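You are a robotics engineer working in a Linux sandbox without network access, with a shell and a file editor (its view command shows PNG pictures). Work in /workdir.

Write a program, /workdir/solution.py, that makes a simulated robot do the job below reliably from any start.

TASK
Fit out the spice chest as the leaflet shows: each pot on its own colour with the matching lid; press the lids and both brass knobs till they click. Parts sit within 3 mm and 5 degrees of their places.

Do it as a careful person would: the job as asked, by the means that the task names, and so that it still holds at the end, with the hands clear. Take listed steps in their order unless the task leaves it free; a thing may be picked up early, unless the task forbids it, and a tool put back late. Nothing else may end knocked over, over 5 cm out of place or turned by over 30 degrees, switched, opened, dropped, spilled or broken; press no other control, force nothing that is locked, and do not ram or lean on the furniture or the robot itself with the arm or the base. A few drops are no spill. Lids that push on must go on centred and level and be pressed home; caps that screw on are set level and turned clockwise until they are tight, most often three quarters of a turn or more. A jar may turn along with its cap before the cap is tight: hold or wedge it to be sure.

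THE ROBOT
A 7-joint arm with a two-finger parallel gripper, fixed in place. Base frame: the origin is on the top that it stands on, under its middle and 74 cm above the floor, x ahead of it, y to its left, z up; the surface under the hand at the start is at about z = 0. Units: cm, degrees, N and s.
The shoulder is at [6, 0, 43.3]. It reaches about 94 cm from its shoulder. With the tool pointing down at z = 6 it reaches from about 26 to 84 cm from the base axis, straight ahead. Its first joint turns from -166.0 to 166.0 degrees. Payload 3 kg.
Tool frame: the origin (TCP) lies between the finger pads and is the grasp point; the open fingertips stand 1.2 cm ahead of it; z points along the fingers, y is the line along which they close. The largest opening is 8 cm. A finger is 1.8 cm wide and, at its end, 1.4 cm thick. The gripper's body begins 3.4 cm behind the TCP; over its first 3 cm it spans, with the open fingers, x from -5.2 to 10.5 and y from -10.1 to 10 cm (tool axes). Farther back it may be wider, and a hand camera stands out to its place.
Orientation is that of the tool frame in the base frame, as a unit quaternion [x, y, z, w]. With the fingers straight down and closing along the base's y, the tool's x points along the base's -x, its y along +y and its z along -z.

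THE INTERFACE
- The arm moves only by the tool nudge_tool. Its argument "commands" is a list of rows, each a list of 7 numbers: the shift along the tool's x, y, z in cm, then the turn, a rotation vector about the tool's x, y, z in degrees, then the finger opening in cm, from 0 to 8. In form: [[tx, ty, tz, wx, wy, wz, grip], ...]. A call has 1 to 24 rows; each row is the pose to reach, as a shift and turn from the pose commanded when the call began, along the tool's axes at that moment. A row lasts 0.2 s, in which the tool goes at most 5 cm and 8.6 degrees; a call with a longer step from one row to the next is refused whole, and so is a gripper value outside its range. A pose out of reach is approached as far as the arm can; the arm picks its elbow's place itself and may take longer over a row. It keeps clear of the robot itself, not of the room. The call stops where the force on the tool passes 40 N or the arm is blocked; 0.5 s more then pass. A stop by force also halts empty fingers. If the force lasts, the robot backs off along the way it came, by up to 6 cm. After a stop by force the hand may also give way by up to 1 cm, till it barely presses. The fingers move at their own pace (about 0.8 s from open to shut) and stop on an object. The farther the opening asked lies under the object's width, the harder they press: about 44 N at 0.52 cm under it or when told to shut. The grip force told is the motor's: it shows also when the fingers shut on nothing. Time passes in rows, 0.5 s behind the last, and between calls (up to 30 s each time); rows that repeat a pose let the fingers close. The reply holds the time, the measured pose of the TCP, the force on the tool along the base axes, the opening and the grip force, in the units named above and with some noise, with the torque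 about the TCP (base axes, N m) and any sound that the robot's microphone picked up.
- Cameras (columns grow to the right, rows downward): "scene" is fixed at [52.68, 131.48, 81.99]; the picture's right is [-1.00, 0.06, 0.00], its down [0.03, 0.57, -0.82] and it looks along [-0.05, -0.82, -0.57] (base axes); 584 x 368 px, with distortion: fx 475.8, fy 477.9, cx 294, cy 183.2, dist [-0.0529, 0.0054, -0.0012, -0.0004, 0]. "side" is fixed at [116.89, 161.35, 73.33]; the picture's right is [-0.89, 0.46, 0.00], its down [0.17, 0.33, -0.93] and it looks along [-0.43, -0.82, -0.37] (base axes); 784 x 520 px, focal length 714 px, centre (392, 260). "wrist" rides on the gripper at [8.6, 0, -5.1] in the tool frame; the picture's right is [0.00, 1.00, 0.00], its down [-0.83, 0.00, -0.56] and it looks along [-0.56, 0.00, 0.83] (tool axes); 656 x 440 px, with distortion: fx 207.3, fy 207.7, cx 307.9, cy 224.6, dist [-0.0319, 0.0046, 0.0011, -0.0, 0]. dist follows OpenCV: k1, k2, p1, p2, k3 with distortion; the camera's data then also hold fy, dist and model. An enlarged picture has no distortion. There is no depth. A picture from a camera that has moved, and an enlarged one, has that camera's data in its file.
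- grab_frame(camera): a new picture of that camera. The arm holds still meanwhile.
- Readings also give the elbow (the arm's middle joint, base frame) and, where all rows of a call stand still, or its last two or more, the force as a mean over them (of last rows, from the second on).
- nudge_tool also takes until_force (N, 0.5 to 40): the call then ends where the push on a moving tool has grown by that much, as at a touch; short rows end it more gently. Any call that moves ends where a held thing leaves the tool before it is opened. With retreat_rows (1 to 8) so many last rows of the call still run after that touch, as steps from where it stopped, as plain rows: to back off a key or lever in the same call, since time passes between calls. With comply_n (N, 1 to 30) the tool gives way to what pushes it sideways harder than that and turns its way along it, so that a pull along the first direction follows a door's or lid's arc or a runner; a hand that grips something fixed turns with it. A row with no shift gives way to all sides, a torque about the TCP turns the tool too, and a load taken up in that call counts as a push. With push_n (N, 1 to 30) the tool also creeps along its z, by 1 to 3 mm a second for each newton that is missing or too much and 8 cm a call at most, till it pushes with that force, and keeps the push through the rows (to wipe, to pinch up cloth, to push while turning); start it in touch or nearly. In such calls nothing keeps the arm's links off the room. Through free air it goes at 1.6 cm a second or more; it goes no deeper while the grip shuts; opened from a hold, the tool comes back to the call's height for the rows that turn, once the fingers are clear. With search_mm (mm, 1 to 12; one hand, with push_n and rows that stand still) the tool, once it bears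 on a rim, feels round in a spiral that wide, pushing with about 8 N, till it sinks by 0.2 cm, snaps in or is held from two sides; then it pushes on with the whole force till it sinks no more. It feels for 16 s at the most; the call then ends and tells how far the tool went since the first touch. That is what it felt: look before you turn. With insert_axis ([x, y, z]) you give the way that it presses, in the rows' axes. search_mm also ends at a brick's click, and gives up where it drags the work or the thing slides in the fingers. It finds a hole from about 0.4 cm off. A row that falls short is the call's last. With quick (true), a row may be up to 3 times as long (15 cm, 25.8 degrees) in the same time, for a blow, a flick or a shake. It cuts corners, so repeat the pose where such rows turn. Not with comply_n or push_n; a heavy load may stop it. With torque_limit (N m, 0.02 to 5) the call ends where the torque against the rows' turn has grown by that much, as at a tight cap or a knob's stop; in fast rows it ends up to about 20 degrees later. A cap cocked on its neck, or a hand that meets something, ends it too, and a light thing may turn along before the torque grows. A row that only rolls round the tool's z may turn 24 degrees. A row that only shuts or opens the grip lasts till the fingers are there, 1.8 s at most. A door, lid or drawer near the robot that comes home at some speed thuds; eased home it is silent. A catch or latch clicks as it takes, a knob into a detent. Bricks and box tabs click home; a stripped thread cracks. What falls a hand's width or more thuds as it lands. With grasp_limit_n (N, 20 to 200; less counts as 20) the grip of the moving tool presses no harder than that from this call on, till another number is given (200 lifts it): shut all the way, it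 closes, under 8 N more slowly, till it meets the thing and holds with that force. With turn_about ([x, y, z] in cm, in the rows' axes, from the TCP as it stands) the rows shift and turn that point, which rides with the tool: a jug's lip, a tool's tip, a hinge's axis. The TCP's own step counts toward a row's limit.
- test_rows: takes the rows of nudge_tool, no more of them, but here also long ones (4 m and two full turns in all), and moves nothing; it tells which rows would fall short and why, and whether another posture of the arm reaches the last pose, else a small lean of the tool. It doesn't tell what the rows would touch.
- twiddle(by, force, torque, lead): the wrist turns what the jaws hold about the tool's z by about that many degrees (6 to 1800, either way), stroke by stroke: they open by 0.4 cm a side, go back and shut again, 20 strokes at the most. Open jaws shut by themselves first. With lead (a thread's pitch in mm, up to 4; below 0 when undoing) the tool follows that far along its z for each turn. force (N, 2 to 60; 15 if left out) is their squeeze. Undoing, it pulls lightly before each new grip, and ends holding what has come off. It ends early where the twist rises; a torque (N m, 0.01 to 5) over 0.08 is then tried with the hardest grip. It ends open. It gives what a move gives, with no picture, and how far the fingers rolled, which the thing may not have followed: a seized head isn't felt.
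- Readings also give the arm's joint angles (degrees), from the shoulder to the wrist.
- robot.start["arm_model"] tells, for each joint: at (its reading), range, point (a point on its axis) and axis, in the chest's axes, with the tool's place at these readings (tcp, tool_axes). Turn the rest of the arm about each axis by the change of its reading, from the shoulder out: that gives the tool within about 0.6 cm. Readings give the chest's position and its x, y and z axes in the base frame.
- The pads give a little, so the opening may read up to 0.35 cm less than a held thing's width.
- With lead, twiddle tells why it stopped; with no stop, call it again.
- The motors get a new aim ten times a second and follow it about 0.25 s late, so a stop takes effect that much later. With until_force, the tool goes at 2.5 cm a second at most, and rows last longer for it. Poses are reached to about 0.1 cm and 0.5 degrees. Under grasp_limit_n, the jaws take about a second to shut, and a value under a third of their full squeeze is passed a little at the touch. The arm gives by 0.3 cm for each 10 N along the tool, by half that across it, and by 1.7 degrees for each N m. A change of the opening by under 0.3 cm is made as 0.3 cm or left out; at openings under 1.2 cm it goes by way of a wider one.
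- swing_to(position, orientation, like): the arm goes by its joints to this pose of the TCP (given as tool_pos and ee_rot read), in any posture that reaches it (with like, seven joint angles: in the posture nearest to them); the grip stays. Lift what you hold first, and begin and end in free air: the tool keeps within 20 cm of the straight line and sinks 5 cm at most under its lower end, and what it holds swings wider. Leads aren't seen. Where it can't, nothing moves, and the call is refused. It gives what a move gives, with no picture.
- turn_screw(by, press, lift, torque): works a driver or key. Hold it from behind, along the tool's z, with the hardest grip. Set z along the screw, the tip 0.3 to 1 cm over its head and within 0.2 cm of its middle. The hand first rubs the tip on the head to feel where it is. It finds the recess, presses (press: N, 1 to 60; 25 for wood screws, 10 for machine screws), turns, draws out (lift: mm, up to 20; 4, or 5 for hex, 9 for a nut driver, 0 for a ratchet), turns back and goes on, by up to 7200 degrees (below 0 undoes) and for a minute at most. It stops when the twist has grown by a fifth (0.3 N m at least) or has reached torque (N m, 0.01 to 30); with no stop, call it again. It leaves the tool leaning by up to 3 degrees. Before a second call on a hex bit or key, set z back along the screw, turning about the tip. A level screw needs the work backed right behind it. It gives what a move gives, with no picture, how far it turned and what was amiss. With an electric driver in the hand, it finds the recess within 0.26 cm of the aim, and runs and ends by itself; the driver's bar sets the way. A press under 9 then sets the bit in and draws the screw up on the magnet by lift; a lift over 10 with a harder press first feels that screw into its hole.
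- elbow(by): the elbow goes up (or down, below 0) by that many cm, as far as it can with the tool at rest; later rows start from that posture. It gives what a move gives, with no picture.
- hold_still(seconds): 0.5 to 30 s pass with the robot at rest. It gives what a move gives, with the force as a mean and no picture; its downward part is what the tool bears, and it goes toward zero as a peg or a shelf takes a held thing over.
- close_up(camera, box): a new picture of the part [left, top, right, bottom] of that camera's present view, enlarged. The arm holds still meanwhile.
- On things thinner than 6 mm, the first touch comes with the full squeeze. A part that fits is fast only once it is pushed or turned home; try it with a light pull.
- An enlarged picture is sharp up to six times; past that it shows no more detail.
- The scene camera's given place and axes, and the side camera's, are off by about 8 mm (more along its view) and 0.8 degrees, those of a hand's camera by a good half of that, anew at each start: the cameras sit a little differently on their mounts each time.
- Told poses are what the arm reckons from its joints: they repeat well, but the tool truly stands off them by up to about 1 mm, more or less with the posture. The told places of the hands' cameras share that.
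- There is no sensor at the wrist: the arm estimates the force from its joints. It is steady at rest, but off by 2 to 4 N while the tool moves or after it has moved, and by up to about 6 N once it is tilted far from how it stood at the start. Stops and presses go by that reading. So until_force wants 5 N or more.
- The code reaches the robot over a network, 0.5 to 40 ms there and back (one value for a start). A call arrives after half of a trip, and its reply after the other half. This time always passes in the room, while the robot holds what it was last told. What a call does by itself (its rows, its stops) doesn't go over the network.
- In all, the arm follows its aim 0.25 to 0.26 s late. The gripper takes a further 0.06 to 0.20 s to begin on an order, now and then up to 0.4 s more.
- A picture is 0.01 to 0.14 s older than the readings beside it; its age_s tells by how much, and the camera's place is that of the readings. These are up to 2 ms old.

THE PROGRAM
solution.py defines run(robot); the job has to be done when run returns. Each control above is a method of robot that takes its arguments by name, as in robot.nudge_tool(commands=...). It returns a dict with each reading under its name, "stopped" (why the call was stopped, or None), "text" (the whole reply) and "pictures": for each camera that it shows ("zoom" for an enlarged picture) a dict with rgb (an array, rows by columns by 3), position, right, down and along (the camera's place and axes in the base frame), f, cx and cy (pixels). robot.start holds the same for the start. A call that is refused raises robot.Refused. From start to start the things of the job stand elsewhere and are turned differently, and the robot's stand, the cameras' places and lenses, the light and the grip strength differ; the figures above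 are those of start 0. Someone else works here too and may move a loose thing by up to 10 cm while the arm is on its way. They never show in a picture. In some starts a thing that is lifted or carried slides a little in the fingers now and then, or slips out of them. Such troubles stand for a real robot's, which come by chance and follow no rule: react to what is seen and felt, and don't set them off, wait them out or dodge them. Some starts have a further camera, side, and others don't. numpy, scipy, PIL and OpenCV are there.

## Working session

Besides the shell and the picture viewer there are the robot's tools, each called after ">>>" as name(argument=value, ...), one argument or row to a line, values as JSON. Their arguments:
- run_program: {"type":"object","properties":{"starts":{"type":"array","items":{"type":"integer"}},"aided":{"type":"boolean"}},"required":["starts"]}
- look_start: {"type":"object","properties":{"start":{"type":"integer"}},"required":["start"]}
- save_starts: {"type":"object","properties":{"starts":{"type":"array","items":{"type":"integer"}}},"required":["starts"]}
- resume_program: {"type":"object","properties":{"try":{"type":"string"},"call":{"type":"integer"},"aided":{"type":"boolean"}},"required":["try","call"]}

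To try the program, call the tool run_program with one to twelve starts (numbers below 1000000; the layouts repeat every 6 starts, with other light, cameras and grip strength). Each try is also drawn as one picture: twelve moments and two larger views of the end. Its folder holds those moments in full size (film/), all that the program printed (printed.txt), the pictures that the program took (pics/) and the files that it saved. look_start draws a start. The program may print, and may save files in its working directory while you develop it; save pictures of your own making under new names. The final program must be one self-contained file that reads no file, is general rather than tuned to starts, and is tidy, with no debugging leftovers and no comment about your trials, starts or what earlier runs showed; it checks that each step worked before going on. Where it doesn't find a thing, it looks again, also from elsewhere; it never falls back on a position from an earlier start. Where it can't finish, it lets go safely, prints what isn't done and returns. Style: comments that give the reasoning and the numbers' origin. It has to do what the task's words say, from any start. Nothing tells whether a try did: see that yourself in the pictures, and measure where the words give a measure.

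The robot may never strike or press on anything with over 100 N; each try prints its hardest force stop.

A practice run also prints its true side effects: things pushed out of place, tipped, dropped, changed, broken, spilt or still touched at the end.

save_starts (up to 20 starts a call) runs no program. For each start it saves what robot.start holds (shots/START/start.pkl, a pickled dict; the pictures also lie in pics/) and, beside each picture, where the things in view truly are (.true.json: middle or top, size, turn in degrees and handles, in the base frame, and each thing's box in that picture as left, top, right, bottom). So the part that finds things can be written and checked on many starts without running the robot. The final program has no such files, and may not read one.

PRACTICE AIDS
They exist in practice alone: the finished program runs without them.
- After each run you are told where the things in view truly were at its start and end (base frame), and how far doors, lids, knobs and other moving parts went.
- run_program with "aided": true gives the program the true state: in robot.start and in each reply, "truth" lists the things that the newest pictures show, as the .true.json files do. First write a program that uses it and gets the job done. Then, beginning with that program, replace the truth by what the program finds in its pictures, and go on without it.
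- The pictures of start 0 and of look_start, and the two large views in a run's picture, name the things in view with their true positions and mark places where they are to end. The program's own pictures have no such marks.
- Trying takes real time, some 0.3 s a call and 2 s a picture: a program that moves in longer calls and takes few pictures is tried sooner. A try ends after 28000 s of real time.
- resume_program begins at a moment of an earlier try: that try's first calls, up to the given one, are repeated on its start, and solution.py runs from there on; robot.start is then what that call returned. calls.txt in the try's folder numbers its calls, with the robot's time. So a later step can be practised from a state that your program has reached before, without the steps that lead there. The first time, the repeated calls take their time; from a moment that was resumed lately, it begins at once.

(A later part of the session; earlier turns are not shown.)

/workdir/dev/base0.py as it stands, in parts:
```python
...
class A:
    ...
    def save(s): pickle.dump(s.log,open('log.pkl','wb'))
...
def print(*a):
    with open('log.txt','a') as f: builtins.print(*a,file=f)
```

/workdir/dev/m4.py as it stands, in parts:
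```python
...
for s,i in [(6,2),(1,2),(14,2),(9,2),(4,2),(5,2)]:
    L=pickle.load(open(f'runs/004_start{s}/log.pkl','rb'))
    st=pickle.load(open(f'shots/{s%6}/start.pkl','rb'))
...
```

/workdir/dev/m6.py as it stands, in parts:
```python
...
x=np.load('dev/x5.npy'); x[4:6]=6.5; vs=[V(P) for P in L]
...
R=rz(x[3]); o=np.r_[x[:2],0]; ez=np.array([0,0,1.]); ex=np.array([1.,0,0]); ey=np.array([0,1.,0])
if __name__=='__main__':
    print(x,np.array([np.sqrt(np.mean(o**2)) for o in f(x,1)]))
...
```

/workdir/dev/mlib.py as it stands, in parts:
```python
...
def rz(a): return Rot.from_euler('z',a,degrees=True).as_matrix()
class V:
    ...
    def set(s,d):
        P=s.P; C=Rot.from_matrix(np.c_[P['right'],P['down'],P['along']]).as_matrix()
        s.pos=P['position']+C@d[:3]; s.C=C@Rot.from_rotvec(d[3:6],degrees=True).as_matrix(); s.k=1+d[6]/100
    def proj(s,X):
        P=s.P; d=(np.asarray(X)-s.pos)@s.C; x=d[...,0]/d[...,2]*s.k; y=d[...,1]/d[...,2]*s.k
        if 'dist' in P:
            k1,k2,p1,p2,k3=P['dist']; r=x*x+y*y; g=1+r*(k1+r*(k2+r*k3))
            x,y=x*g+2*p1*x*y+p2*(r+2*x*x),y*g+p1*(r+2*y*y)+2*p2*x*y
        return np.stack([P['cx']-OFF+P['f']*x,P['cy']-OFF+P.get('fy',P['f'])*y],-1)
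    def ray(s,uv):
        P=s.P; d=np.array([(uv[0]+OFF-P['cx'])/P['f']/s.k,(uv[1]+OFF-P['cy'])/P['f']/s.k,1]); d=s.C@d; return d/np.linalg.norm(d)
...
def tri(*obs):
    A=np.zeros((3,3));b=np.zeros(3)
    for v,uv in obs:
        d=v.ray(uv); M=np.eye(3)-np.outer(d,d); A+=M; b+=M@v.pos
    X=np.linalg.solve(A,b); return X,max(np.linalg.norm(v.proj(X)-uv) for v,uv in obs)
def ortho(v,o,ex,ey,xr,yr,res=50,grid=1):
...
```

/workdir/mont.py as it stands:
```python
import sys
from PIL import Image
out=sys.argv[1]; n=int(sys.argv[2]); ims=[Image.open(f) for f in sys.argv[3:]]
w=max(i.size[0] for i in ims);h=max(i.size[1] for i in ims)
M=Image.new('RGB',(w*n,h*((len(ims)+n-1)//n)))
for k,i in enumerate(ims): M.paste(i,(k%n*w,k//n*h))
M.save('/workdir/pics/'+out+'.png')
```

View /workdir/pics/a.png

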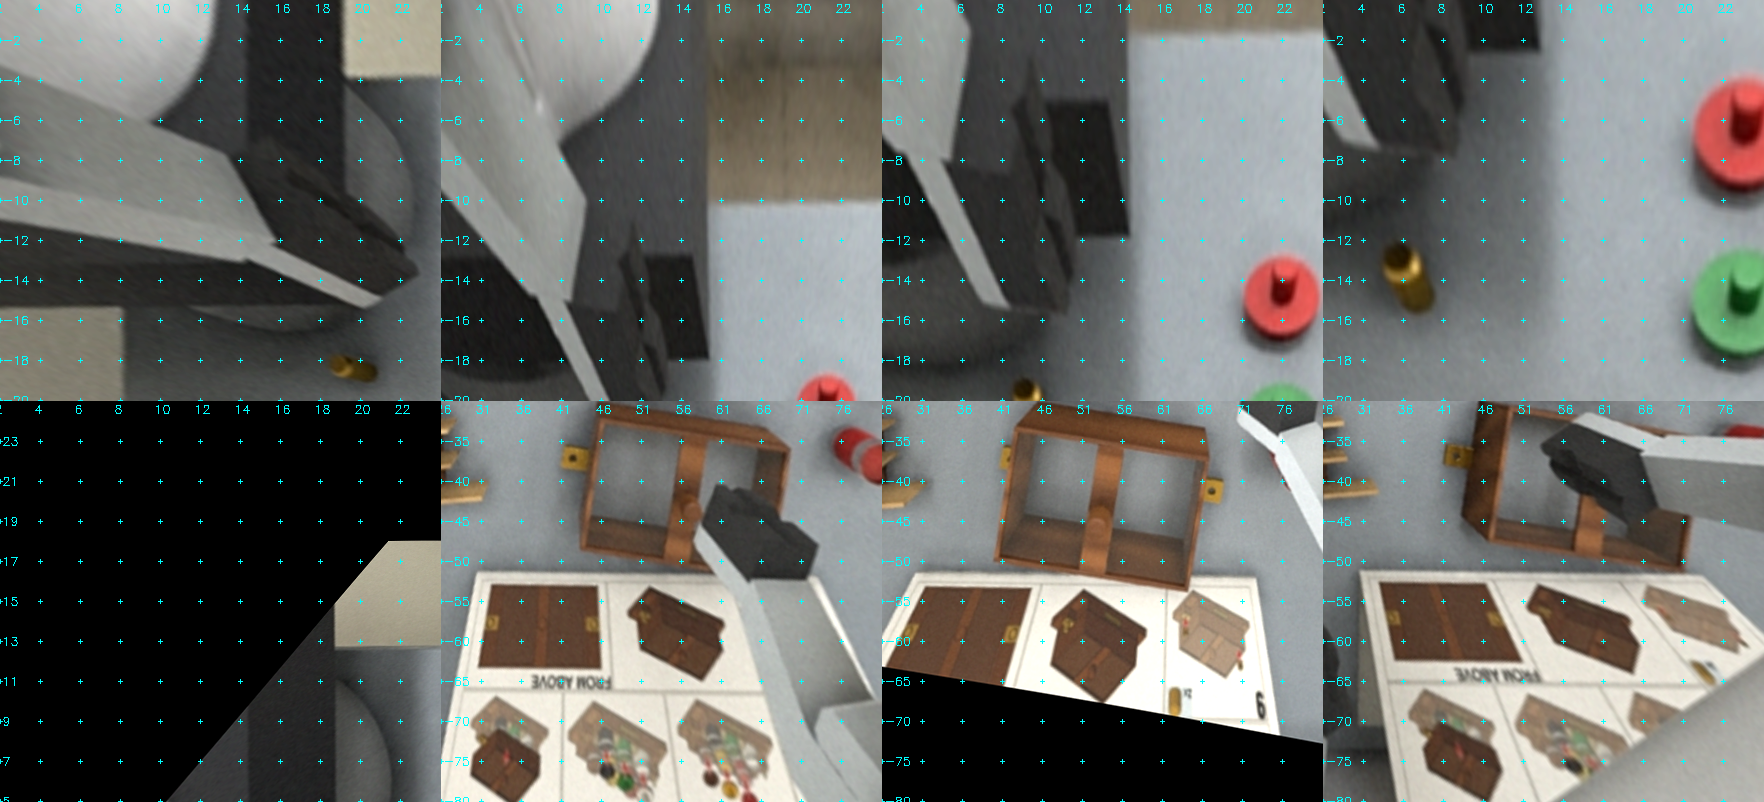

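View /workdir/pics/b.png

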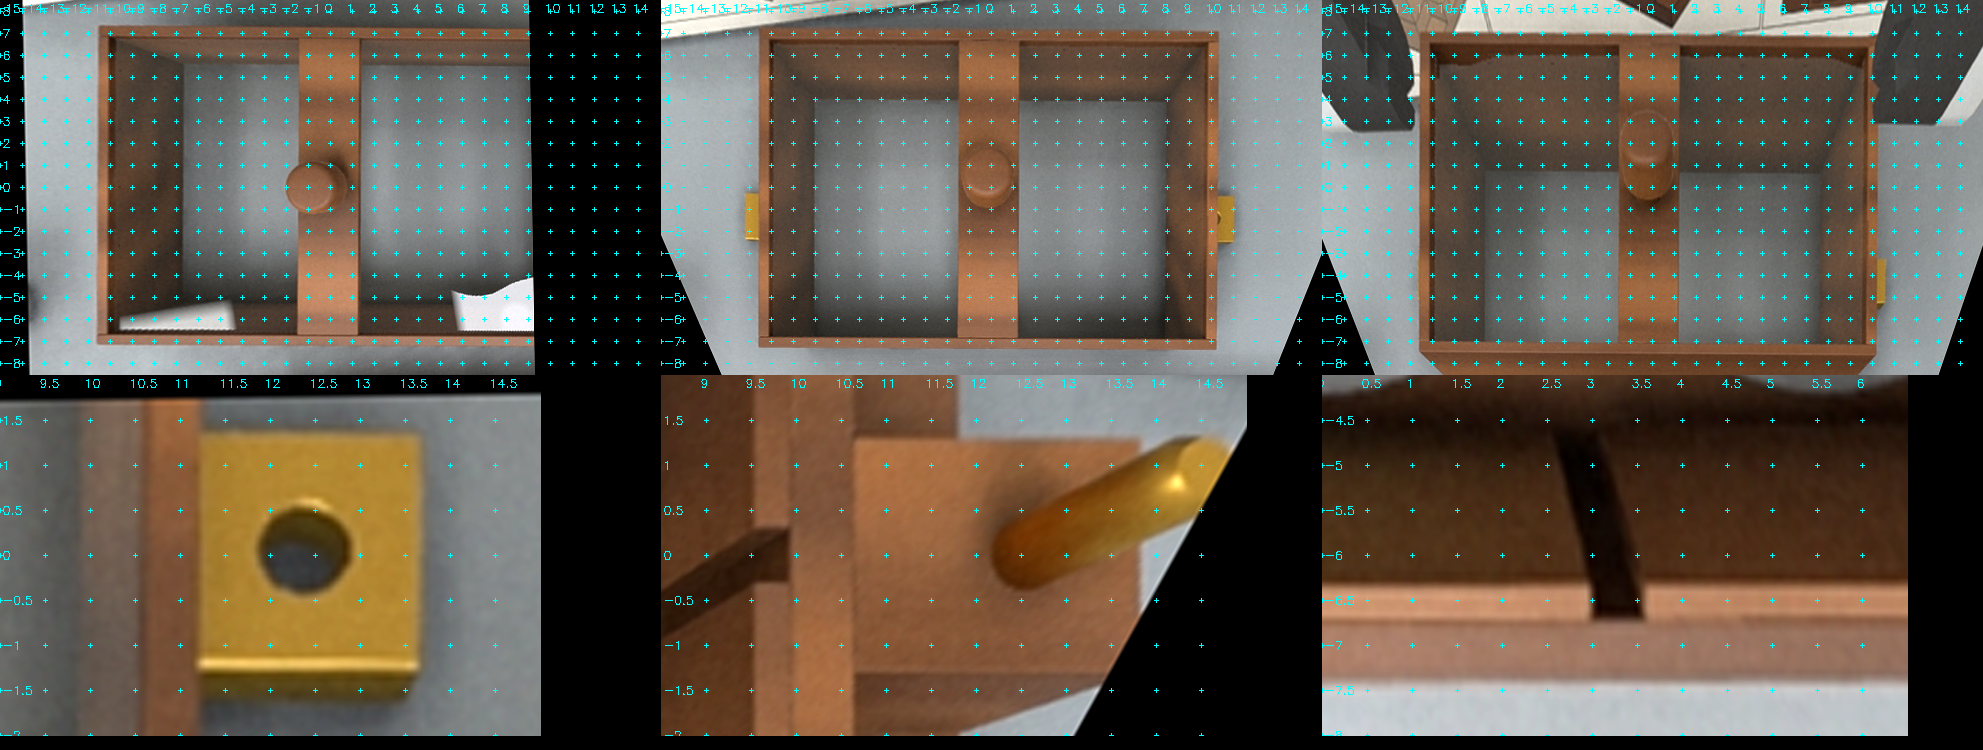

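```bash
cd /workdir
cat > dev/m8.py <<'E'
from m6 import *
def side(v,c,w,h,res,g=.5):
    d=np.array([c[0],c[1],0])-v.pos; d[2]=0; d/=np.linalg.norm(d)
    return ortho(v,[c[0],c[1],0],np.cross(d,ez),ez,(-w,w),h,res,g)
def onz(v,uv,z): d=v.ray(uv); return v.pos+d*(z-v.pos[2])/d[2]
L3=[P for P in pickle.load(open('runs/003_start5/log.pkl','rb')) if P['cam']=='wrist' and P['box'] is not None]; u=[V(P) for P in L3]; x3=np.load('dev/x5.npy')
for v in u: v.set(x3[8:])
K,e=tri((vs[14],(350.5,335.5)),(u[12],(26,270)),(u[13],(20,246))); print('knob top',K,e)
ims=[side(vs[14],K,2,(-1,3),100),side(u[19],(69.5,-8.9),4,(-2,6),50),ortho(u[12],[21.5,-36.3,1.5],rz(4)[:,0],rz(4)[:,1],(-8,8),(-8,8),25),ortho(u[13],[21.5,-36.3,1.5],rz(4)[:,0],rz(4)[:,1],(-8,8),(-8,8),25)]
save('b',ims,4)
import json
P=json.load(open('runs/002_start5/pics/001_zoom.json')); P={k:np.array(v) for k,v in P.items()}; P['rgb']=cv2.imread('runs/002_start5/pics/001_zoom.png')[...,::-1].copy(); s=V(P)
a,b=onz(s,(230,358),.2),onz(s,(367,199),.2); print(a,b,np.linalg.norm(a-b))
e=(b-a)/np.linalg.norm(b-a); n=np.cross(ez,e)
def f(y): up=y[0]*(ez*np.cos(np.radians(y[1]))+n*np.sin(np.radians(y[1]))); return np.r_[s.proj(a+up)-(30,168),s.proj(b+up)-(246,11)]
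r=least_squares(f,[30,30]); print(r.x,r.fun); t=np.radians(r.x[1])
save('a',[ortho(s,(a+b)/2,e,ez*np.cos(t)+n*np.sin(t),(-23,23),(-2,42),20,2)])
E
python3 dev/m8.py
```

```text
knob top [  9.336 -36.374   1.857] 7.269031914431058
[ 73.516 -51.727   0.2  ] [ 38.848 -47.804   0.2  ] 34.88901756181825
[30.73  28.544] [  5.958 -11.436  -5.708  10.828]
```

View /workdir/pics/a.png

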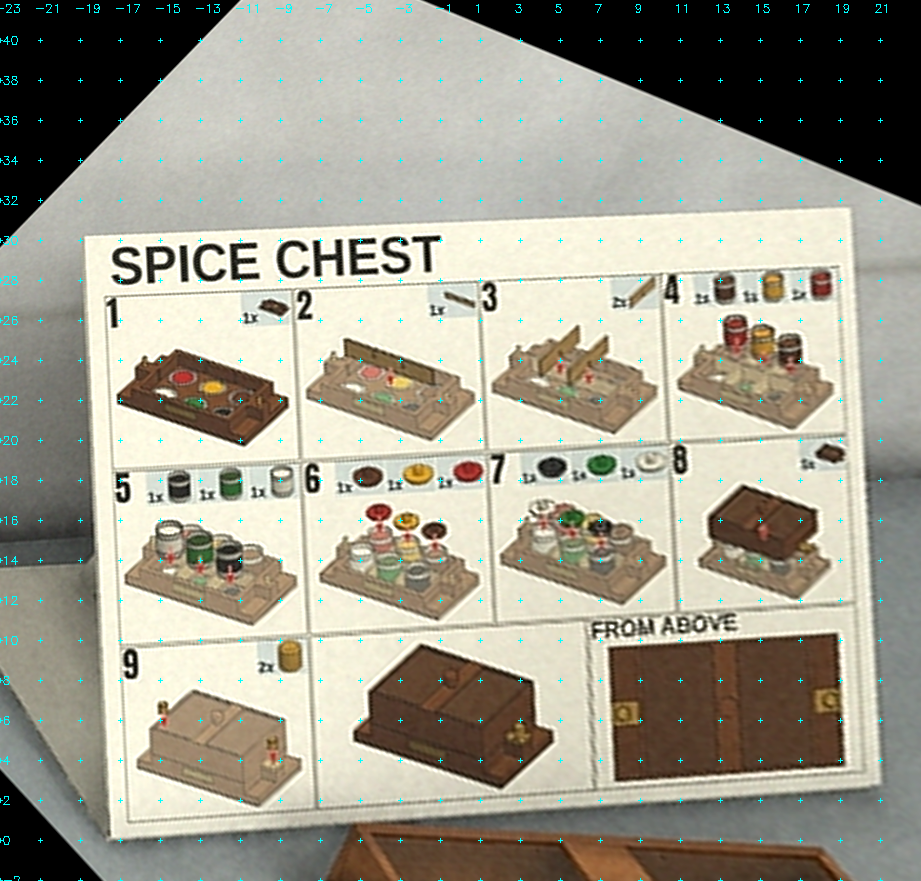

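View /workdir/pics/b.png

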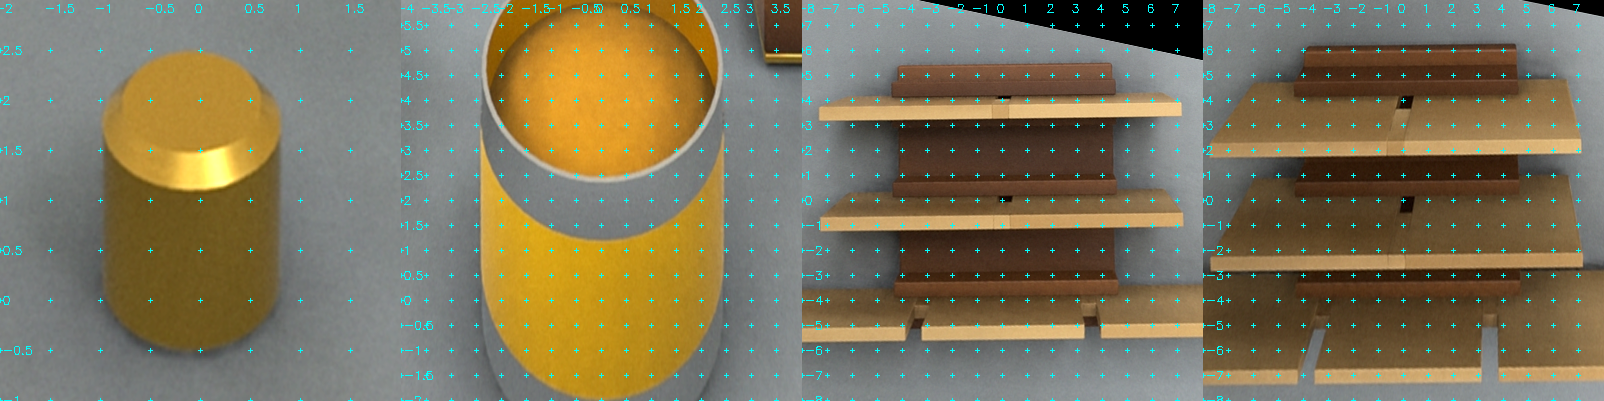

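```bash
cd /workdir; cat >> dev/m8.py <<'E'
def fr(y):
    R=rz(y[2]); up=ez*np.cos(np.radians(y[4]))+R[:,1]*np.sin(np.radians(y[4])); return np.r_[y[:2],y[5]],R[:,0],up
def f(y):
    c,e,up=fr(y); return np.r_[s.proj(c-21*e)-(230,358),s.proj(c+21*e)-(369,175),s.proj(c-21*e+up*y[3])-(30,168),s.proj(c+21*e+up*y[3])-(246,11)]
r=least_squares(f,[52,-51,180,30,30,0]); print(r.x,r.fun)
L2=pickle.load(open('runs/004_start5/log.pkl','rb')); w=[V(P) for P in L2]
for v in w: v.set(x[8:])
c,e,up=fr(r.x); c2,e2,up2=fr([51.5,-51.5,179.3,30,r.x[4],.2])
save('a',[ortho(s,c,e,up,(-23,23),(-2,36),14,2)]+[ortho(w[i],c2,e2,up2,(-23,23),(-2,36),14,2) for i in (0,3)],3)
E
python3 dev/m8.py
```

```text
knob top [  9.336 -36.374   1.857] 7.269031914431058
[ 73.516 -51.727   0.2  ] [ 38.848 -47.804   0.2  ] 34.88901756181825
[30.73  28.544] [  5.958 -11.436  -5.708  10.828]
[ 51.281 -52.192 177.453  30.877  29.59   -1.628] [-0.438  0.036  0.532  0.066  0.403  0.138 -0.516 -0.29 ]
```

View /workdir/pics/a.png

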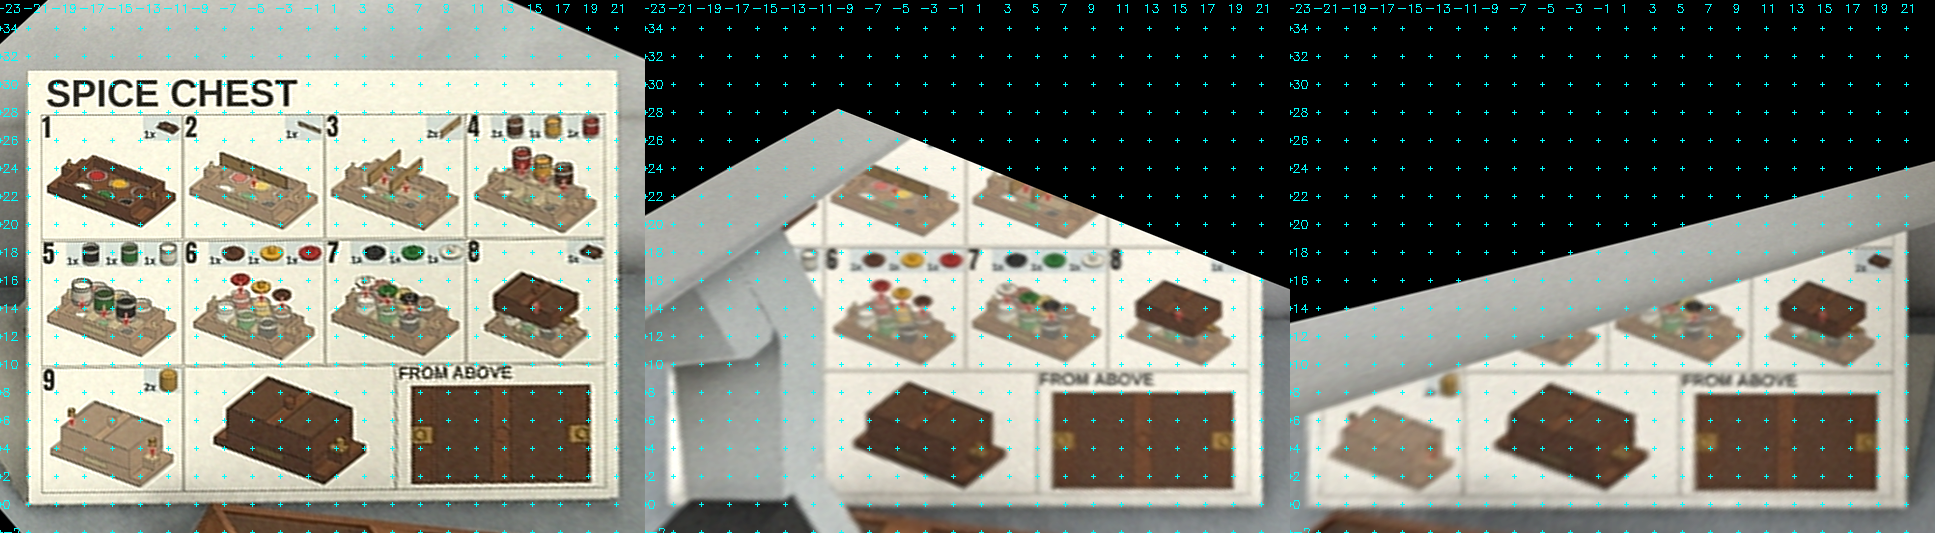

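```bash
cd /workdir; mkdir -p src; cat > src/a_geom.py <<'E'
"""Fits out the spice chest in the leaflet's order: dividers, pots, lids, cover, brass knobs.

Each thing is known by its shape. The same shape is matched to the edges in the hand camera's
pictures (on the table, in the fingers and in the chest) and keeps the hand clear of it.
Units are cm, degrees and N. A pose is a 4 x 4 matrix in the base frame.
"""
import cv2
import numpy as np
from scipy.optimize import least_squares, linear_sum_assignment
from scipy.spatial.transform import Rotation

# ---------------------------------------------------------------------------------- geometry

UP = np.array([0.0, 0.0, 1.0])
norm = np.linalg.norm


def frame(shift=(0, 0, 0), turn=(0, 0, 0)):
    """The pose with this origin and this rotation vector."""
    pose = np.eye(4)
    pose[:3, :3] = cv2.Rodrigues(np.radians(np.array(turn, float)))[0]
    pose[:3, 3] = shift
    return pose


def upright(x, y, z=0.0, yaw=0.0):
    return frame((x, y, z), (0, 0, yaw))


def raised(pose, by):
    return frame((0, 0, by)) @ pose


def inverse(pose):
    return np.linalg.inv(pose)


def apply(pose, points):
    return np.asarray(points, float) @ pose[:3, :3].T + pose[:3, 3]


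def offset(first, second):
    """Shift and rotation vector that lead from the first pose to the second, in the first's axes."""
    step = inverse(first) @ second
    return np.r_[step[:3, 3], Rotation.from_matrix(step[:3, :3]).as_rotvec(degrees=True)]


def wrap(angle, period=360.0):
    return (angle + period / 2) % period - period / 2


def heading(vector):
    return np.degrees(np.arctan2(vector[1], vector[0]))


def toward(angle):
    return np.array([np.cos(np.radians(angle)), np.sin(np.radians(angle)), 0.0])


def yaw_of(pose):
    """Heading of a pose, taken from its y axis, which stays level when the hand leans."""
    return heading(pose[:3, 1]) - 90


def tilt_of(pose):
    return np.degrees(np.arccos(np.clip(pose[2, 2], -1, 1)))


def apart(first, second):
    """Level distance between two poses."""
    return norm(first[:2, 3] - second[:2, 3])


def spaced(low, high, step):
    return np.linspace(low, high, int(np.ceil((high - low) / step)) + 1)


# ------------------------------------------------------------------------------------ shapes

class Solid:
    """A box or an upright cylinder, given by its extents along the axes of `pose`."""

    def __init__(self, x, y, z, is_round=False, pose=np.eye(4)):
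        low, high = np.sort([x, y, z], axis=1).T
        self.half = (high - low) / 2
        self.pose = pose @ frame((low + high) / 2)
        self.back = inverse(self.pose)
        self.is_round = is_round

    def distance(self, points):
        local = apply(self.back, points)
        over = np.abs(local) - self.half
        if self.is_round:
            over = np.c_[norm(local[:, :2], axis=1) - self.half[0], over[:, 2]]
        return norm(np.maximum(over, 0), axis=1) + np.minimum(over.max(axis=1), 0)

    def hides(self, points, eye, grown):
        """Which sight lines pass through the solid, grown by that much on all sides."""
        start, half = apply(self.back, eye), self.half + grown
        ray = apply(self.back, points) - start + 1e-9
        ends = np.stack([(-half - start) / ray, (half - start) / ray])
        enter, leave = ends.min(axis=0).max(axis=1), ends.max(axis=0).min(axis=1)
        if self.is_round:
            square, along = (ray[:, :2] ** 2).sum(axis=1), ray[:, :2] @ start[:2]
            root = np.sqrt(np.maximum(along ** 2 - square * (start[:2] @ start[:2] - half[0] ** 2), 0))
            enter = np.maximum(enter, (-along - root) / square)
            leave = np.minimum(leave, (-along + root) / square)
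        return np.maximum(enter, 0) < np.minimum(leave, 1)

    def skin(self, step):
        """Points all over the surface."""
        grid = np.stack(np.meshgrid(*[spaced(-h, h, step) for h in self.half]), -1).reshape(-1, 3)
        grid = grid[np.isclose(np.abs(grid), self.half).any(axis=1)]
        if self.is_round:
            grid[:, :2] /= np.maximum(norm(grid[:, :2], axis=1) / self.half[0], 1)[:, None]
        return apply(self.pose, grid)


def block(half_x, half_y, low, high):
    return Solid((-half_x, half_x), (-half_y, half_y), (low, high))


def cylinder(radius, low, high, x=0.0, y=0.0):
    return Solid((x - radius, x + radius), (y - radius, y + radius), (low, high), is_round=True)


def line(start, end, step=0.5):
    """An edge, as rows of a point and the edge's direction there."""
    start, span = np.array(start, float), np.subtract(end, start)
    count = max(3, int(norm(span) / step))
    points = start + span * ((np.arange(count) + 1) / (count + 1))[:, None]
    return np.c_[points, np.tile(span / norm(span), (count, 1))]


def chain(corners, z, step=0.5):
    return np.vstack([line((*a, z), (*b, z), step) for a, b in zip(corners, corners[1:])])


def rectangle(left, right, near, far, z, step=0.5):
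    return chain([(left, near), (right, near), (right, far), (left, far), (left, near)], z, step)


def ring(radius, z, x=0.0, y=0.0, count=48):
    angle = np.arange(count) * 2 * np.pi / count
    cos, sin = np.cos(angle), np.sin(angle)
    return np.c_[x + radius * cos, y + radius * sin, np.full(count, z), -sin, cos, np.zeros(count)]


def moved(pose, edges):
    return np.c_[apply(pose, edges[:, :3]), edges[:, 3:] @ pose[:3, :3].T]


class Shape:
    """A thing's solids and edges, about the middle of its foot.

    The edges at height `key` are its plainest outline from above. It looks the same after a
    turn by `period`; 0 stands for a round thing.
    """

    def __init__(self, solids, edges=(), key=0.0, period=0, grain=0.8):
        self.solids, self.key, self.period = solids, key, period
        self.edges = np.vstack([np.empty((0, 6)), *edges])
        self.skin = np.vstack([solid.skin(grain) for solid in solids])
        self.height = self.skin[:, 2].max()
        self.radius = norm(self.skin[:, :2], axis=1).max()

    def distance(self, pose, points):
        local = apply(inverse(pose), points)
        return np.min([solid.distance(local) for solid in self.solids], axis=0)

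    def hides(self, pose, points, eye, grown):
        points, eye = apply(inverse(pose), points), apply(inverse(pose), eye)
        return np.any([solid.hides(points, eye, grown) for solid in self.solids], axis=0)

    def outline(self, pose, eye):
        """The edges that show from `eye`, with the cylinders' sides, in the base frame."""
        edges, local = [self.edges], apply(inverse(pose), eye)
        for solid in self.solids:
            middle, (radius, _, half) = solid.pose[:3, 3], solid.half
            away = norm((local - middle)[:2])
            # From nearly overhead a cylinder's sides shrink to nothing.
            if solid.is_round and half > 0.4 and away > radius + 0.25 * abs(local[2]):
                for sign in (-1, 1):
                    angle = heading(local - middle) + sign * np.degrees(np.arccos(radius / away))
                    side = middle + radius * toward(angle)
                    edges.append(line(side - half * UP, side + half * UP, half / 4))
        edges = moved(pose, np.vstack(edges))
        return edges[~self.hides(pose, edges[:, :3], eye, -0.02)]


# The kit's sizes were measured in enlarged pictures that were rectified to the parts' faces.
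SIDES = (-1, 1)
PITCH = 6.5                                   # from one compartment to the next
SPOTS = [(x * PITCH, y * PITCH / 2) for x in (-1, 0, 1) for y in SIDES]
FLOOR, WALL_TOP, PIN_TOP = 2.0, 4.2, 6.0      # heights in the base
PIN_X = 12.5                                  # the two pins, either side of the base's middle
RACK_FLOOR = 0.5                              # the dividers wait at this height
POT_HEIGHT, PLUG = 5.0, 0.6                   # a lid's plug goes that deep into its pot
TAB = 0.4                                     # thickness of the cover's tabs, on which the knobs sit


def base_shape():
    solids = [block(13.8, 7.35, 0, FLOOR)]
    edges = [rectangle(-10.6, 10.6, -7.35, 7.35, WALL_TOP), rectangle(-9.5, 9.5, -6.25, 6.25, WALL_TOP)]
    edges += [ring(radius, FLOOR + 0.02, x, y, 32) for x, y in SPOTS for radius in (2.0, 2.6)]
    for s in SIDES:
        solids += [Solid((9.5 * s, 10.6 * s), (-7.35, 7.35), (0, WALL_TOP)),
                   Solid((-10.6, 10.6), (6.25 * s, 7.35 * s), (0, WALL_TOP)),
                   Solid((10.0 * s, 13.8 * s), (-1.3, 1.3), (0, WALL_TOP)),
                   cylinder(0.35, WALL_TOP, PIN_TOP, PIN_X * s)]
        edges += [chain([(10.6 * s, -w), (13.8 * s, -w), (13.8 * s, w), (10.6 * s, w)], z, step)
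                  for w, z, step in ((1.3, WALL_TOP, 0.25), (7.35, FLOOR, 0.5))]
    return Shape(solids, edges, WALL_TOP, 180)


def divider_shape(*tops):
    """A board 0.5 thick and 3.2 high; `tops` are the stretches of its top between the notches."""
    half = tops[-1][1]
    edges = [line((a, y, 3.2), (b, y, 3.2), 0.25) for a, b in tops for y in (-0.25, 0.25)]
    edges += [line((x, -0.2, 3.2), (x, 0.2, 3.2), 0.06) for top in tops for x in top]
    edges += [line((half * s, y, 0), (half * s, y, 3.2)) for s in SIDES for y in (-0.25, 0.25)]
    return Shape([block(half, 0.25, 0, 3.2)], edges, 3.2, 180)


def cover_shape():
    solids = [block(1.4, 7.35, 5.0, 5.4), cylinder(1.1, 5.4, 7.7)]
    edges = [rectangle(-10.6, 10.6, -7.35, 7.35, 5.4)]
    for s in SIDES:
        solids += [Solid((1.4 * s, 10.6 * s), (-7.35, 7.35), (0, 5.4)),
                   Solid((10.6 * s, 13.8 * s), (-1.3, 1.3), (0, TAB))]
        edges += [rectangle(1.4 * s, 10.1 * s, -6.85, 6.85, 5.4), ring(0.5, TAB, PIN_X * s, count=8),
                  chain([(10.6 * s, -1.3), (13.8 * s, -1.3), (13.8 * s, 1.3), (10.6 * s, 1.3)], TAB)]
    return Shape(solids, edges, 5.4, 180)


def leaflet_shape():
    """A sheet of 42 x 31 that leans back by 30 degrees, with its dark "from above" panel."""
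    sheet = frame(turn=(60, 0, 0))
    edges = [rectangle(-21, 21, 0, 30.9, 0, 0.7), rectangle(6.3, 19.1, 1.45, 8.5, 0, 0.4)]
    solids = [Solid((-21, 21), (0, 30.9), (-0.5, 0), pose=sheet), Solid((-21, 21), (4, 18), (0, 5))]
    return Shape(solids, [moved(sheet, edge) for edge in edges], 0.0, 360, grain=3)


def hand_shape(opening):
    """The hand in the tool frame: body, wrist, the box on its back, the camera, the fingers."""
    solids = [block(2.0, 10.1, -6, -3.4), block(2.4, 10.3, -11.5, -6), cylinder(4.6, -24, -11),
              block(2.6, 9.2, -14.5, -11.5), Solid((-5.25, -2.4), (-1.7, 1.7), (-8.3, -4.4)),
              Solid((-1.3, 1.3), (-1.3, 1.3), (-1.3, 1.3), pose=frame((9.2, 0, -6.7), (0, -34, 0))),
              Solid((-3, 3), (-0.6, 0.6), (-0.5, 0.5), pose=frame((5.6, 0, -8.4), (0, -21, 0)))]
    for s in SIDES:
        pad = s * opening / 2
        solids += [Solid((-0.9, 0.9), (pad, pad + 1.4 * s), (-0.6, 1.2)),
                   Solid((-1.0, 1.0), (pad + 0.8 * s, pad + 2.0 * s), (-1.5, -0.6)),
                   Solid((-1.1, 1.1), (pad + 1.2 * s, pad + 2.6 * s), (-3.4, -1.5))]
    return Shape(solids)


BASE, COVER, LEAFLET = base_shape(), cover_shape(), leaflet_shape()
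LONG = divider_shape((-9.85, -3.55), (-2.95, 2.95), (3.55, 9.85))
SHORT = divider_shape((-6.6, 6.6))
POT = Shape([cylinder(2.4, 0, POT_HEIGHT)],
            [ring(2.4, POT_HEIGHT), ring(2.28, POT_HEIGHT), ring(2.4, 4.0), ring(2.4, 0.9)], POT_HEIGHT)
LID = Shape([cylinder(2.2, 0, PLUG), cylinder(2.45, PLUG, 0.9), cylinder(0.8, 0.9, 2.1)],
            [ring(2.45, 0.9, count=72), ring(2.45, PLUG), ring(0.76, 2.08, count=20), ring(0.8, 0.9, count=20)], 0.9)
KNOB = Shape([cylinder(0.9, 0, 1.7), cylinder(0.7, 1.7, 1.9)],
             [ring(0.9, 0, count=32), ring(0.9, 1.7, count=32), ring(0.7, 1.9, count=32)], 1.7)
# The robot's stand: a round foot, the plate that overhangs the table, the arm's foot and a post.
STAND = Shape([cylinder(12.5, 0, 6.5), Solid((-19, 14.5), (-12.8, 21), (6.5, 10)),
               cylinder(7.2, 10, 43, 6), cylinder(3, 10, 120, -13, 17)], grain=10)
E
cat > src/b_vision.py <<'E'


# ------------------------------------------------------------------------------------ vision

class View:
    """One picture of the hand camera, with the camera's pose (axes: right, down, along)."""

    def __init__(self, picture, camera, tool, hand):
        self.camera, self.tool, self.hand = camera, tool, hand
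        self.rgb = picture["rgb"].astype(np.float32)
        self.size = np.array(self.rgb.shape[1::-1])
        self.focal = np.array([picture["f"], picture.get("fy", picture["f"])])
        self.centre = np.array([picture["cx"], picture["cy"]]) - 0.5
        self.dist = np.array(picture.get("dist", np.zeros(5)), float)
        # In the logarithm an edge is as strong in the shade as in the light.
        self.tones = cv2.GaussianBlur(np.log(self.rgb + 25), (0, 0), 0.7)
        self.slopes = slopes(self.tones)
        # Most of a picture is plain, so its median slope is the camera's grain.
        self.grain = 0.006 + 1.5 * np.median(norm(self.slopes[0][::4, ::4], axis=2))

    @property
    def eye(self):
        return self.camera[:3, 3]

    def project(self, points):
        local = apply(inverse(self.camera), points)
        depth = np.maximum(local[..., 2], 0.4 * norm(local[..., :2], axis=-1) + 1e-6)
        x, y = local[..., 0] / depth, local[..., 1] / depth
        k1, k2, p1, p2, k3 = self.dist
        r = x * x + y * y
        gain = 1 + r * (k1 + r * (k2 + r * k3))
        bent = [x * gain + 2 * p1 * x * y + p2 * (r + 2 * x * x), y * gain + p1 * (r + 2 * y * y) + 2 * p2 * x * y]
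        return np.stack(bent, -1) * self.focal + self.centre

    def frames(self, pixels):
        return ((pixels > 3) & (pixels < self.size - 4)).all(axis=-1)

    def shows(self, points, others=()):
        """Which points lie in the picture, hidden neither by the hand nor by the other things."""
        shown = self.frames(self.project(points)) & ~self.hand.hides(self.tool, points, self.eye, 0.05)
        for other in others:
            shown &= ~other.shape.hides(other.pose, points, self.eye, -0.02)
        return shown

    def colours(self, points):
        return sample(self.rgb, self.project(points)[None])[0]

    def normals(self, edges):
        """Where edges lie in the picture, and the unit vectors across them."""
        pixels = self.project(edges[..., :3])
        along = self.project(edges[..., :3] + 0.01 * edges[..., 3:]) - pixels
        return pixels, along[..., ::-1] * (1, -1) / (norm(along, axis=-1, keepdims=True) + 1e-12)

    def crossings(self, pixels, normals, width):
        """The picture's edges up to `width` pixels along each normal: distances and weights (0 to 1)."""
        steps = np.arange(-np.ceil(width) - 1, np.ceil(width) + 1.1, 0.5)
        places = pixels[:, None] + normals[:, None] * steps[:, None]
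        sideways = (normals[:, ::-1] * (1, -1))[:, None]
        dx, dy = (sum(sample(slope, places + k * sideways, cv2.INTER_CUBIC) for k in (-1.2, 0, 1.2)) / 3
                  for slope in self.slopes)
        nx, ny = normals[:, :1, None], normals[:, 1:, None]
        across, along = norm(dx * nx + dy * ny, axis=2), norm(dx * ny - dy * nx, axis=2)[:, 1:-1]
        before, here, after = across[:, :-2], across[:, 1:-1], across[:, 2:]
        peak = (here > before) & (here >= after)
        vertex = 0.25 * (before - after) / np.minimum(before - 2 * here + after, -1e-9)
        return steps[1:-1] + peak * vertex, peak * here ** 2 / (here ** 2 + 4 * along ** 2 + self.grain ** 2)


def slopes(image):
    return [cv2.Sobel(image, cv2.CV_32F, dx, 1 - dx) / 8 for dx in (1, 0)]


def sample(image, pixels, method=cv2.INTER_LINEAR):
    return cv2.remap(image, pixels.astype(np.float32), None, method, borderMode=cv2.BORDER_REPLICATE)


# How far a fit may shift and turn a thing about its own axes (standard deviations).
STANDING = (3, 3, 0.001, 0.001, 0.001, 10)
NEARLY_STANDING = (1, 1, 0.1, 0.3, 0.3, 3)
FREE = (1, 1, 0.5, 5, 5, 5)


def fit(view, shape, pose, give=STANDING, reach=0.5, others=(), pivot=None):
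    """Draws a shape's outline onto the picture's edges, from up to `reach` cm off.

    `give` holds for the axes of `pivot`, else for the shape's own. Returns the pose, the share
    of the outline that met an edge, and the share of the outline that was in view.
    """
    pivot = pose @ frame((0, 0, shape.key)) if pivot is None else pivot
    local, change, stiffness = inverse(pivot) @ pose, np.zeros(6), np.diag(1 / np.square(give))
    for width in (reach, reach / 3):
        edges = shape.outline(pose, view.eye)
        shown = view.shows(edges[:, :3], others)
        if shown.sum() < 12:
            return pose, 0.0, 0.0
        edges = edges[shown]
        points = edges[:, :3]
        pixels, normals = view.normals(edges)
        rates = np.stack([((view.project(points + 0.01 * axis) - pixels) * normals).sum(axis=1) / 0.01
                          for axis in pivot[:3, :3].T], axis=1)
        scale = np.median(norm(rates, axis=1))
        rates = np.c_[rates, np.radians(np.cross(apply(inverse(pivot), points) - change[:3], rates))]
        sharp = 0.6 + 0.015 * scale                    # the blur, and 0.15 mm of error in the sizes
        wide = max(width * scale, 3 * sharp)
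        distances, weights = view.crossings(pixels, normals, wide)
        step = np.zeros(6)
        # Each point is drawn to all edges near it, ever more narrowly; points with none drop out.
        for spread in np.geomspace(wide / 2, sharp, 8).tolist() + [sharp] * 3:
            pull = weights * np.exp(-0.5 * ((distances - (rates @ step)[:, None]) / spread) ** 2)
            total = pull.sum(axis=1) + 1e-9
            weighted = rates.T * total / (total + 0.3) / (2 * spread) ** 2
            step = np.linalg.solve(weighted @ rates + stiffness,
                                   weighted @ ((pull * distances).sum(axis=1) / total) - stiffness @ change)
        change = change + step
        pose = pivot @ frame(change[:3], change[3:]) @ local
    return pose, pull.max(axis=1).mean(), shown.mean()


def guesses(view, shape, middle, span, foot, count):
    """Upright poses within `span` of `middle` where the picture has edges like the shape's.

    The picture is laid onto the level plane of the shape's key outline, where that outline has
    its true size wherever it stands. Edge directions are compared as doubled angles, so it
    doesn't matter which side is the brighter.
    """
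    cell = 0.3 if shape.radius > 12 else 0.2
    rim = int(shape.radius / cell) + 2
    axis = np.arange(-int(span / cell) - rim, int(span / cell) + rim + 1) * cell
    plane = np.stack(np.broadcast_arrays(middle[0] + axis, middle[1] + axis[:, None], foot + shape.key), -1)
    pixels = view.project(plane)
    dx, dy = slopes(sample(view.tones, pixels))
    weight = view.frames(pixels) / ((dx * dx + dy * dy).sum(axis=2) + np.float32(2 * view.grain) ** 2)
    fields = [cv2.GaussianBlur(part.sum(axis=2) * weight, (0, 0), 0.8) for part in (dx * dx - dy * dy, 2 * dx * dy)]
    key = shape.edges[np.abs(shape.edges[:, 2] - shape.key) < 0.01]
    found = []
    for yaw in np.arange(0, shape.period or 1, 2.5):
        x, y, _, tx, ty, _ = moved(upright(0, 0, 0, yaw), key).T
        match = 0
        for field, values in zip(fields, (ty * ty - tx * tx, -2 * tx * ty)):
            kernel = np.zeros((2 * rim + 1, 2 * rim + 1), np.float32)
            np.add.at(kernel, (np.rint(y / cell).astype(int) + rim, np.rint(x / cell).astype(int) + rim), values)
            match = match + cv2.matchTemplate(field, kernel, cv2.TM_CCORR) / len(key)
        rows, columns = np.nonzero((match == cv2.dilate(match, np.ones((7, 7)))) & (match > 0.12))
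        found += [(match[r, c], *plane[r + rim, c + rim, :2], yaw) for r, c in zip(rows, columns)]
    # The rest of the outline then tells the thing from others that share some of its lines.
    poses = [upright(x, y, foot, yaw) for _, x, y, yaw in sorted(found, reverse=True)[:15 * count]]
    if shape.period:
        poses.sort(key=lambda pose: -likeness(view, shape, pose))
    kept = []
    for pose in poses:
        if all(apart(pose, other) > 1.2 or abs(wrap(yaw_of(pose) - yaw_of(other), shape.period or 1)) > 8
               for other in kept):
            kept.append(pose)
        if len(kept) == count:
            break
    return kept


def likeness(view, shape, pose):
    """A quick measure of how much of the outline has an edge within a few pixels."""
    pixels, normals = view.normals(shape.outline(pose, view.eye)[::3])
    inside = view.frames(pixels)
    return (view.crossings(pixels, normals, 2)[1].max(axis=1) ** 2 * inside).sum() / max(inside.sum(), 0.6 * len(inside))
E
cat > dev/t1.py <<'E'
import pickle,time,json,sys
exec(open('src/a_geom.py').read()+open('src/b_vision.py').read())
from mlib import save
np.set_printoptions(precision=2,suppress=True,linewidth=200)
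H=hand_shape(8)
def mk(P):
    c=np.eye(4); c[:3,:3]=np.c_[P['right'],P['down'],P['along']]; c[:3,3]=P['position']; t=np.eye(4); t[:3,:3]=P['R']; t[:3,3]=P['p']; return View(P,c,t,H)
def draw(v,items,k=1):
    im=cv2.resize(v.rgb.astype(np.uint8),None,fx=k,fy=k,interpolation=cv2.INTER_CUBIC)
    for sh,p,txt in items:
        e=sh.outline(p,v.eye); e=e[v.shows(e[:,:3])]
        for u in (v.project(e[:,:3])+.5)*k-.5: im[int(round(u[1])),int(round(u[0]))]=(0,255,255)
        cv2.putText(im,txt,tuple(int(a) for a in v.project(p[:3,3])*k),0,.4,(255,0,255))
    return im
if __name__=='__main__':
  ims=[]
  for s in [6,1,14,9,4,5]:
    L=pickle.load(open(f'runs/004_start{s}/log.pkl','rb')); T=json.load(open(f'shots/{s%6}/pics/000_scene.true.json'))['things']
    for nm,sh,i,foot,cnt in [('base',BASE,0,0,4),('cover',COVER,0,0,4),('leaf',LEAFLET,0,0,12),('long',LONG,3,.5,8),('short',SHORT,3,.5,16),('spice',POT,1,0,14),('lid',LID,2,0,14),('knob',KNOB,2,0,14)]:
        v=mk(L[i]); t=time.time(); G=guesses(v,sh,v.eye,36,foot,cnt); t1=time.time()-t
        F=sorted([fit(v,sh,g,reach=1.5 if nm=='leaf' else .5) for g in G],key=lambda f:-f[1]*min(1,f[2]/.5))
        def tag(p):
            d=[(np.hypot(*(p[:2,3]-x['centre'][:2])),x['name']) for x in T if nm in x['name']]
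            return '*' if d and min(d)[0]<1.2 else ''
        print(s,nm,'%.1f %.1f'%(t1,time.time()-t),' '.join('%s%.2f'%(tag(p),a) for p,a,b in F[:10]))
        if nm=='leaf': ims.append(draw(v,[(sh,F[0][0],'')]))
  save('a',ims,3)
E
python3 dev/t1.py
```

```text
6 base 0.3 0.4 *0.60 0.39 *0.27 0.24
6 cover 0.2 0.3 0.50 0.38 0.33 0.31
6 leaf 0.5 0.6 0.64 0.57 0.53 0.38 0.38 0.37 0.32 0.32 0.31 0.31
6 long 0.3 0.3 *0.75 0.46 0.46 0.45 0.45 0.44 0.42 0.36
6 short 0.3 0.4 *0.76 0.75 0.74 0.72 *0.66 0.49 0.48 0.48 0.48 0.45
6 spice 0.0 0.1 0.72 0.61 0.59 0.56 0.54 0.51 *0.51 *0.50 *0.46 0.67
6 lid 0.0 0.1 *0.73 *0.65 *0.64 *0.59 *0.56 0.48 0.40 0.40 0.39 0.36
6 knob 0.0 0.1 0.56 0.55 0.47 0.45 0.40 0.37 0.36 0.36 0.27 0.25
1 base 0.3 0.3 *0.75 0.43 0.41 *0.26
1 cover 0.2 0.3 *0.58 0.38 0.36 0.27
1 leaf 0.5 0.6 0.65 0.65 0.55 0.48 0.45 0.39 0.36 0.34 0.32 0.32
1 long 0.3 0.3 *0.80 0.46 0.42 0.42 0.40 0.37 0.31 0.31
1 short 0.3 0.4 *0.84 *0.77 0.72 0.62 0.51 0.49 0.49 0.48 0.48 0.45
1 spice 0.0 0.1 *0.63 *0.60 *0.59 *0.58 *0.57 *0.56 0.54 0.54 0.54 0.53
1 lid 0.0 0.1 *0.77 *0.72 *0.72 *0.71 *0.70 0.67 0.53 0.46 0.46 0.42
1 knob 0.0 0.1 0.46 0.40 0.39 0.37 0.36 0.34 0.33 0.33 0.32 0.29
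14 base 0.3 0.4 *0.32 0.26 *0.22 0.21
14 cover 0.3 0.3 *0.40 0.31 0.27 0.25
14 leaf 0.5 0.6 0.59 0.59 0.43 0.40 0.27 0.25 0.25 0.24 0.23 0.22
14 long 0.3 0.3 *0.59 0.38 0.35 0.34 0.33 0.33 0.30 0.26
14 short 0.3 0.4 *0.51 0.46 0.44 0.43 0.41 0.40 0.38 0.38 0.37 0.37
14 spice 0.0 0.1 0.59 0.59 0.57 0.56 0.53 0.52 0.48 *0.41 *0.34 *0.33
14 lid 0.0 0.1 *0.63 *0.47 *0.46 *0.44 *0.44 0.42 0.42 0.39 0.39 0.38
14 knob 0.0 0.1 0.40 0.34 0.32 0.31 0.30 0.29 0.28 0.27 0.27 0.26
9 base 0.3 0.4 *0.62 0.36 0.27 *0.26
9 cover 0.2 0.3 *0.58 0.37 0.35 0.28
9 leaf 0.5 0.6 0.78 0.42 0.37 0.36 0.29 0.26 0.26 0.24 0.24 0.23
9 long 0.3 0.3 *0.78 0.40 0.40 0.35 0.32 0.30 0.29 0.28
9 short 0.3 0.4 *0.71 0.67 *0.56 0.47 0.44 0.43 0.43 0.42 0.39 0.38
9 spice 0.0 0.1 0.63 *0.59 *0.55 0.53 *0.53 *0.52 0.51 0.49 0.44 0.42
9 lid 0.0 0.1 *0.78 0.74 *0.74 *0.68 *0.66 *0.63 0.48 0.43 0.41 0.38
9 knob 0.0 0.1 0.50 0.47 0.44 0.43 0.37 0.33 0.32 0.31 0.31 0.29
4 base 0.3 0.4 *0.78 0.45 *0.25 *0.23
4 cover 0.2 0.3 *0.63 0.39 0.37 0.34
4 leaf 0.5 0.6 0.65 0.62 0.61 0.59 0.59 0.45 0.40 0.31 0.28 0.27
4 long 0.3 0.3 *0.85 0.55 0.46 0.40 0.36 0.36 0.36 0.34
4 short 0.3 0.4 *0.87 0.86 0.78 0.75 *0.72 0.67 0.66 0.66 0.64 0.64
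4 spice 0.0 0.1 *0.63 0.63 *0.61 *0.54 0.54 0.54 *0.54 *0.53 0.50 0.49
4 lid 0.0 0.1 *0.83 *0.81 *0.80 0.78 *0.76 *0.66 0.45 0.45 0.40 0.39
4 knob 0.0 0.1 0.50 0.50 0.49 0.38 0.36 0.34 0.31 0.30 0.30 0.29
5 base 0.3 0.4 *0.72 0.42 *0.24 *0.22
5 cover 0.2 0.3 *0.51 0.35 0.34 0.32
5 leaf 0.5 0.6 0.69 0.68 0.67 0.67 0.66 0.66 0.66 0.63 0.24 0.24
5 long 0.3 0.3 *0.76 0.43 0.41 0.41 0.33 0.33 0.30 0.30
5 short 0.3 0.4 *0.82 *0.77 0.53 0.51 0.47 0.46 0.45 0.45 0.41 0.41
5 spice 0.0 0.1 0.67 0.59 0.59 *0.57 *0.56 0.55 0.54 *0.53 0.53 *0.51
5 lid 0.0 0.1 *0.76 *0.76 *0.74 *0.72 *0.67 0.66 0.46 0.41 0.40 0.36
5 knob 0.0 0.1 0.54 0.52 0.50 0.49 0.44 0.37 0.35 0.29 0.28 0.27
```

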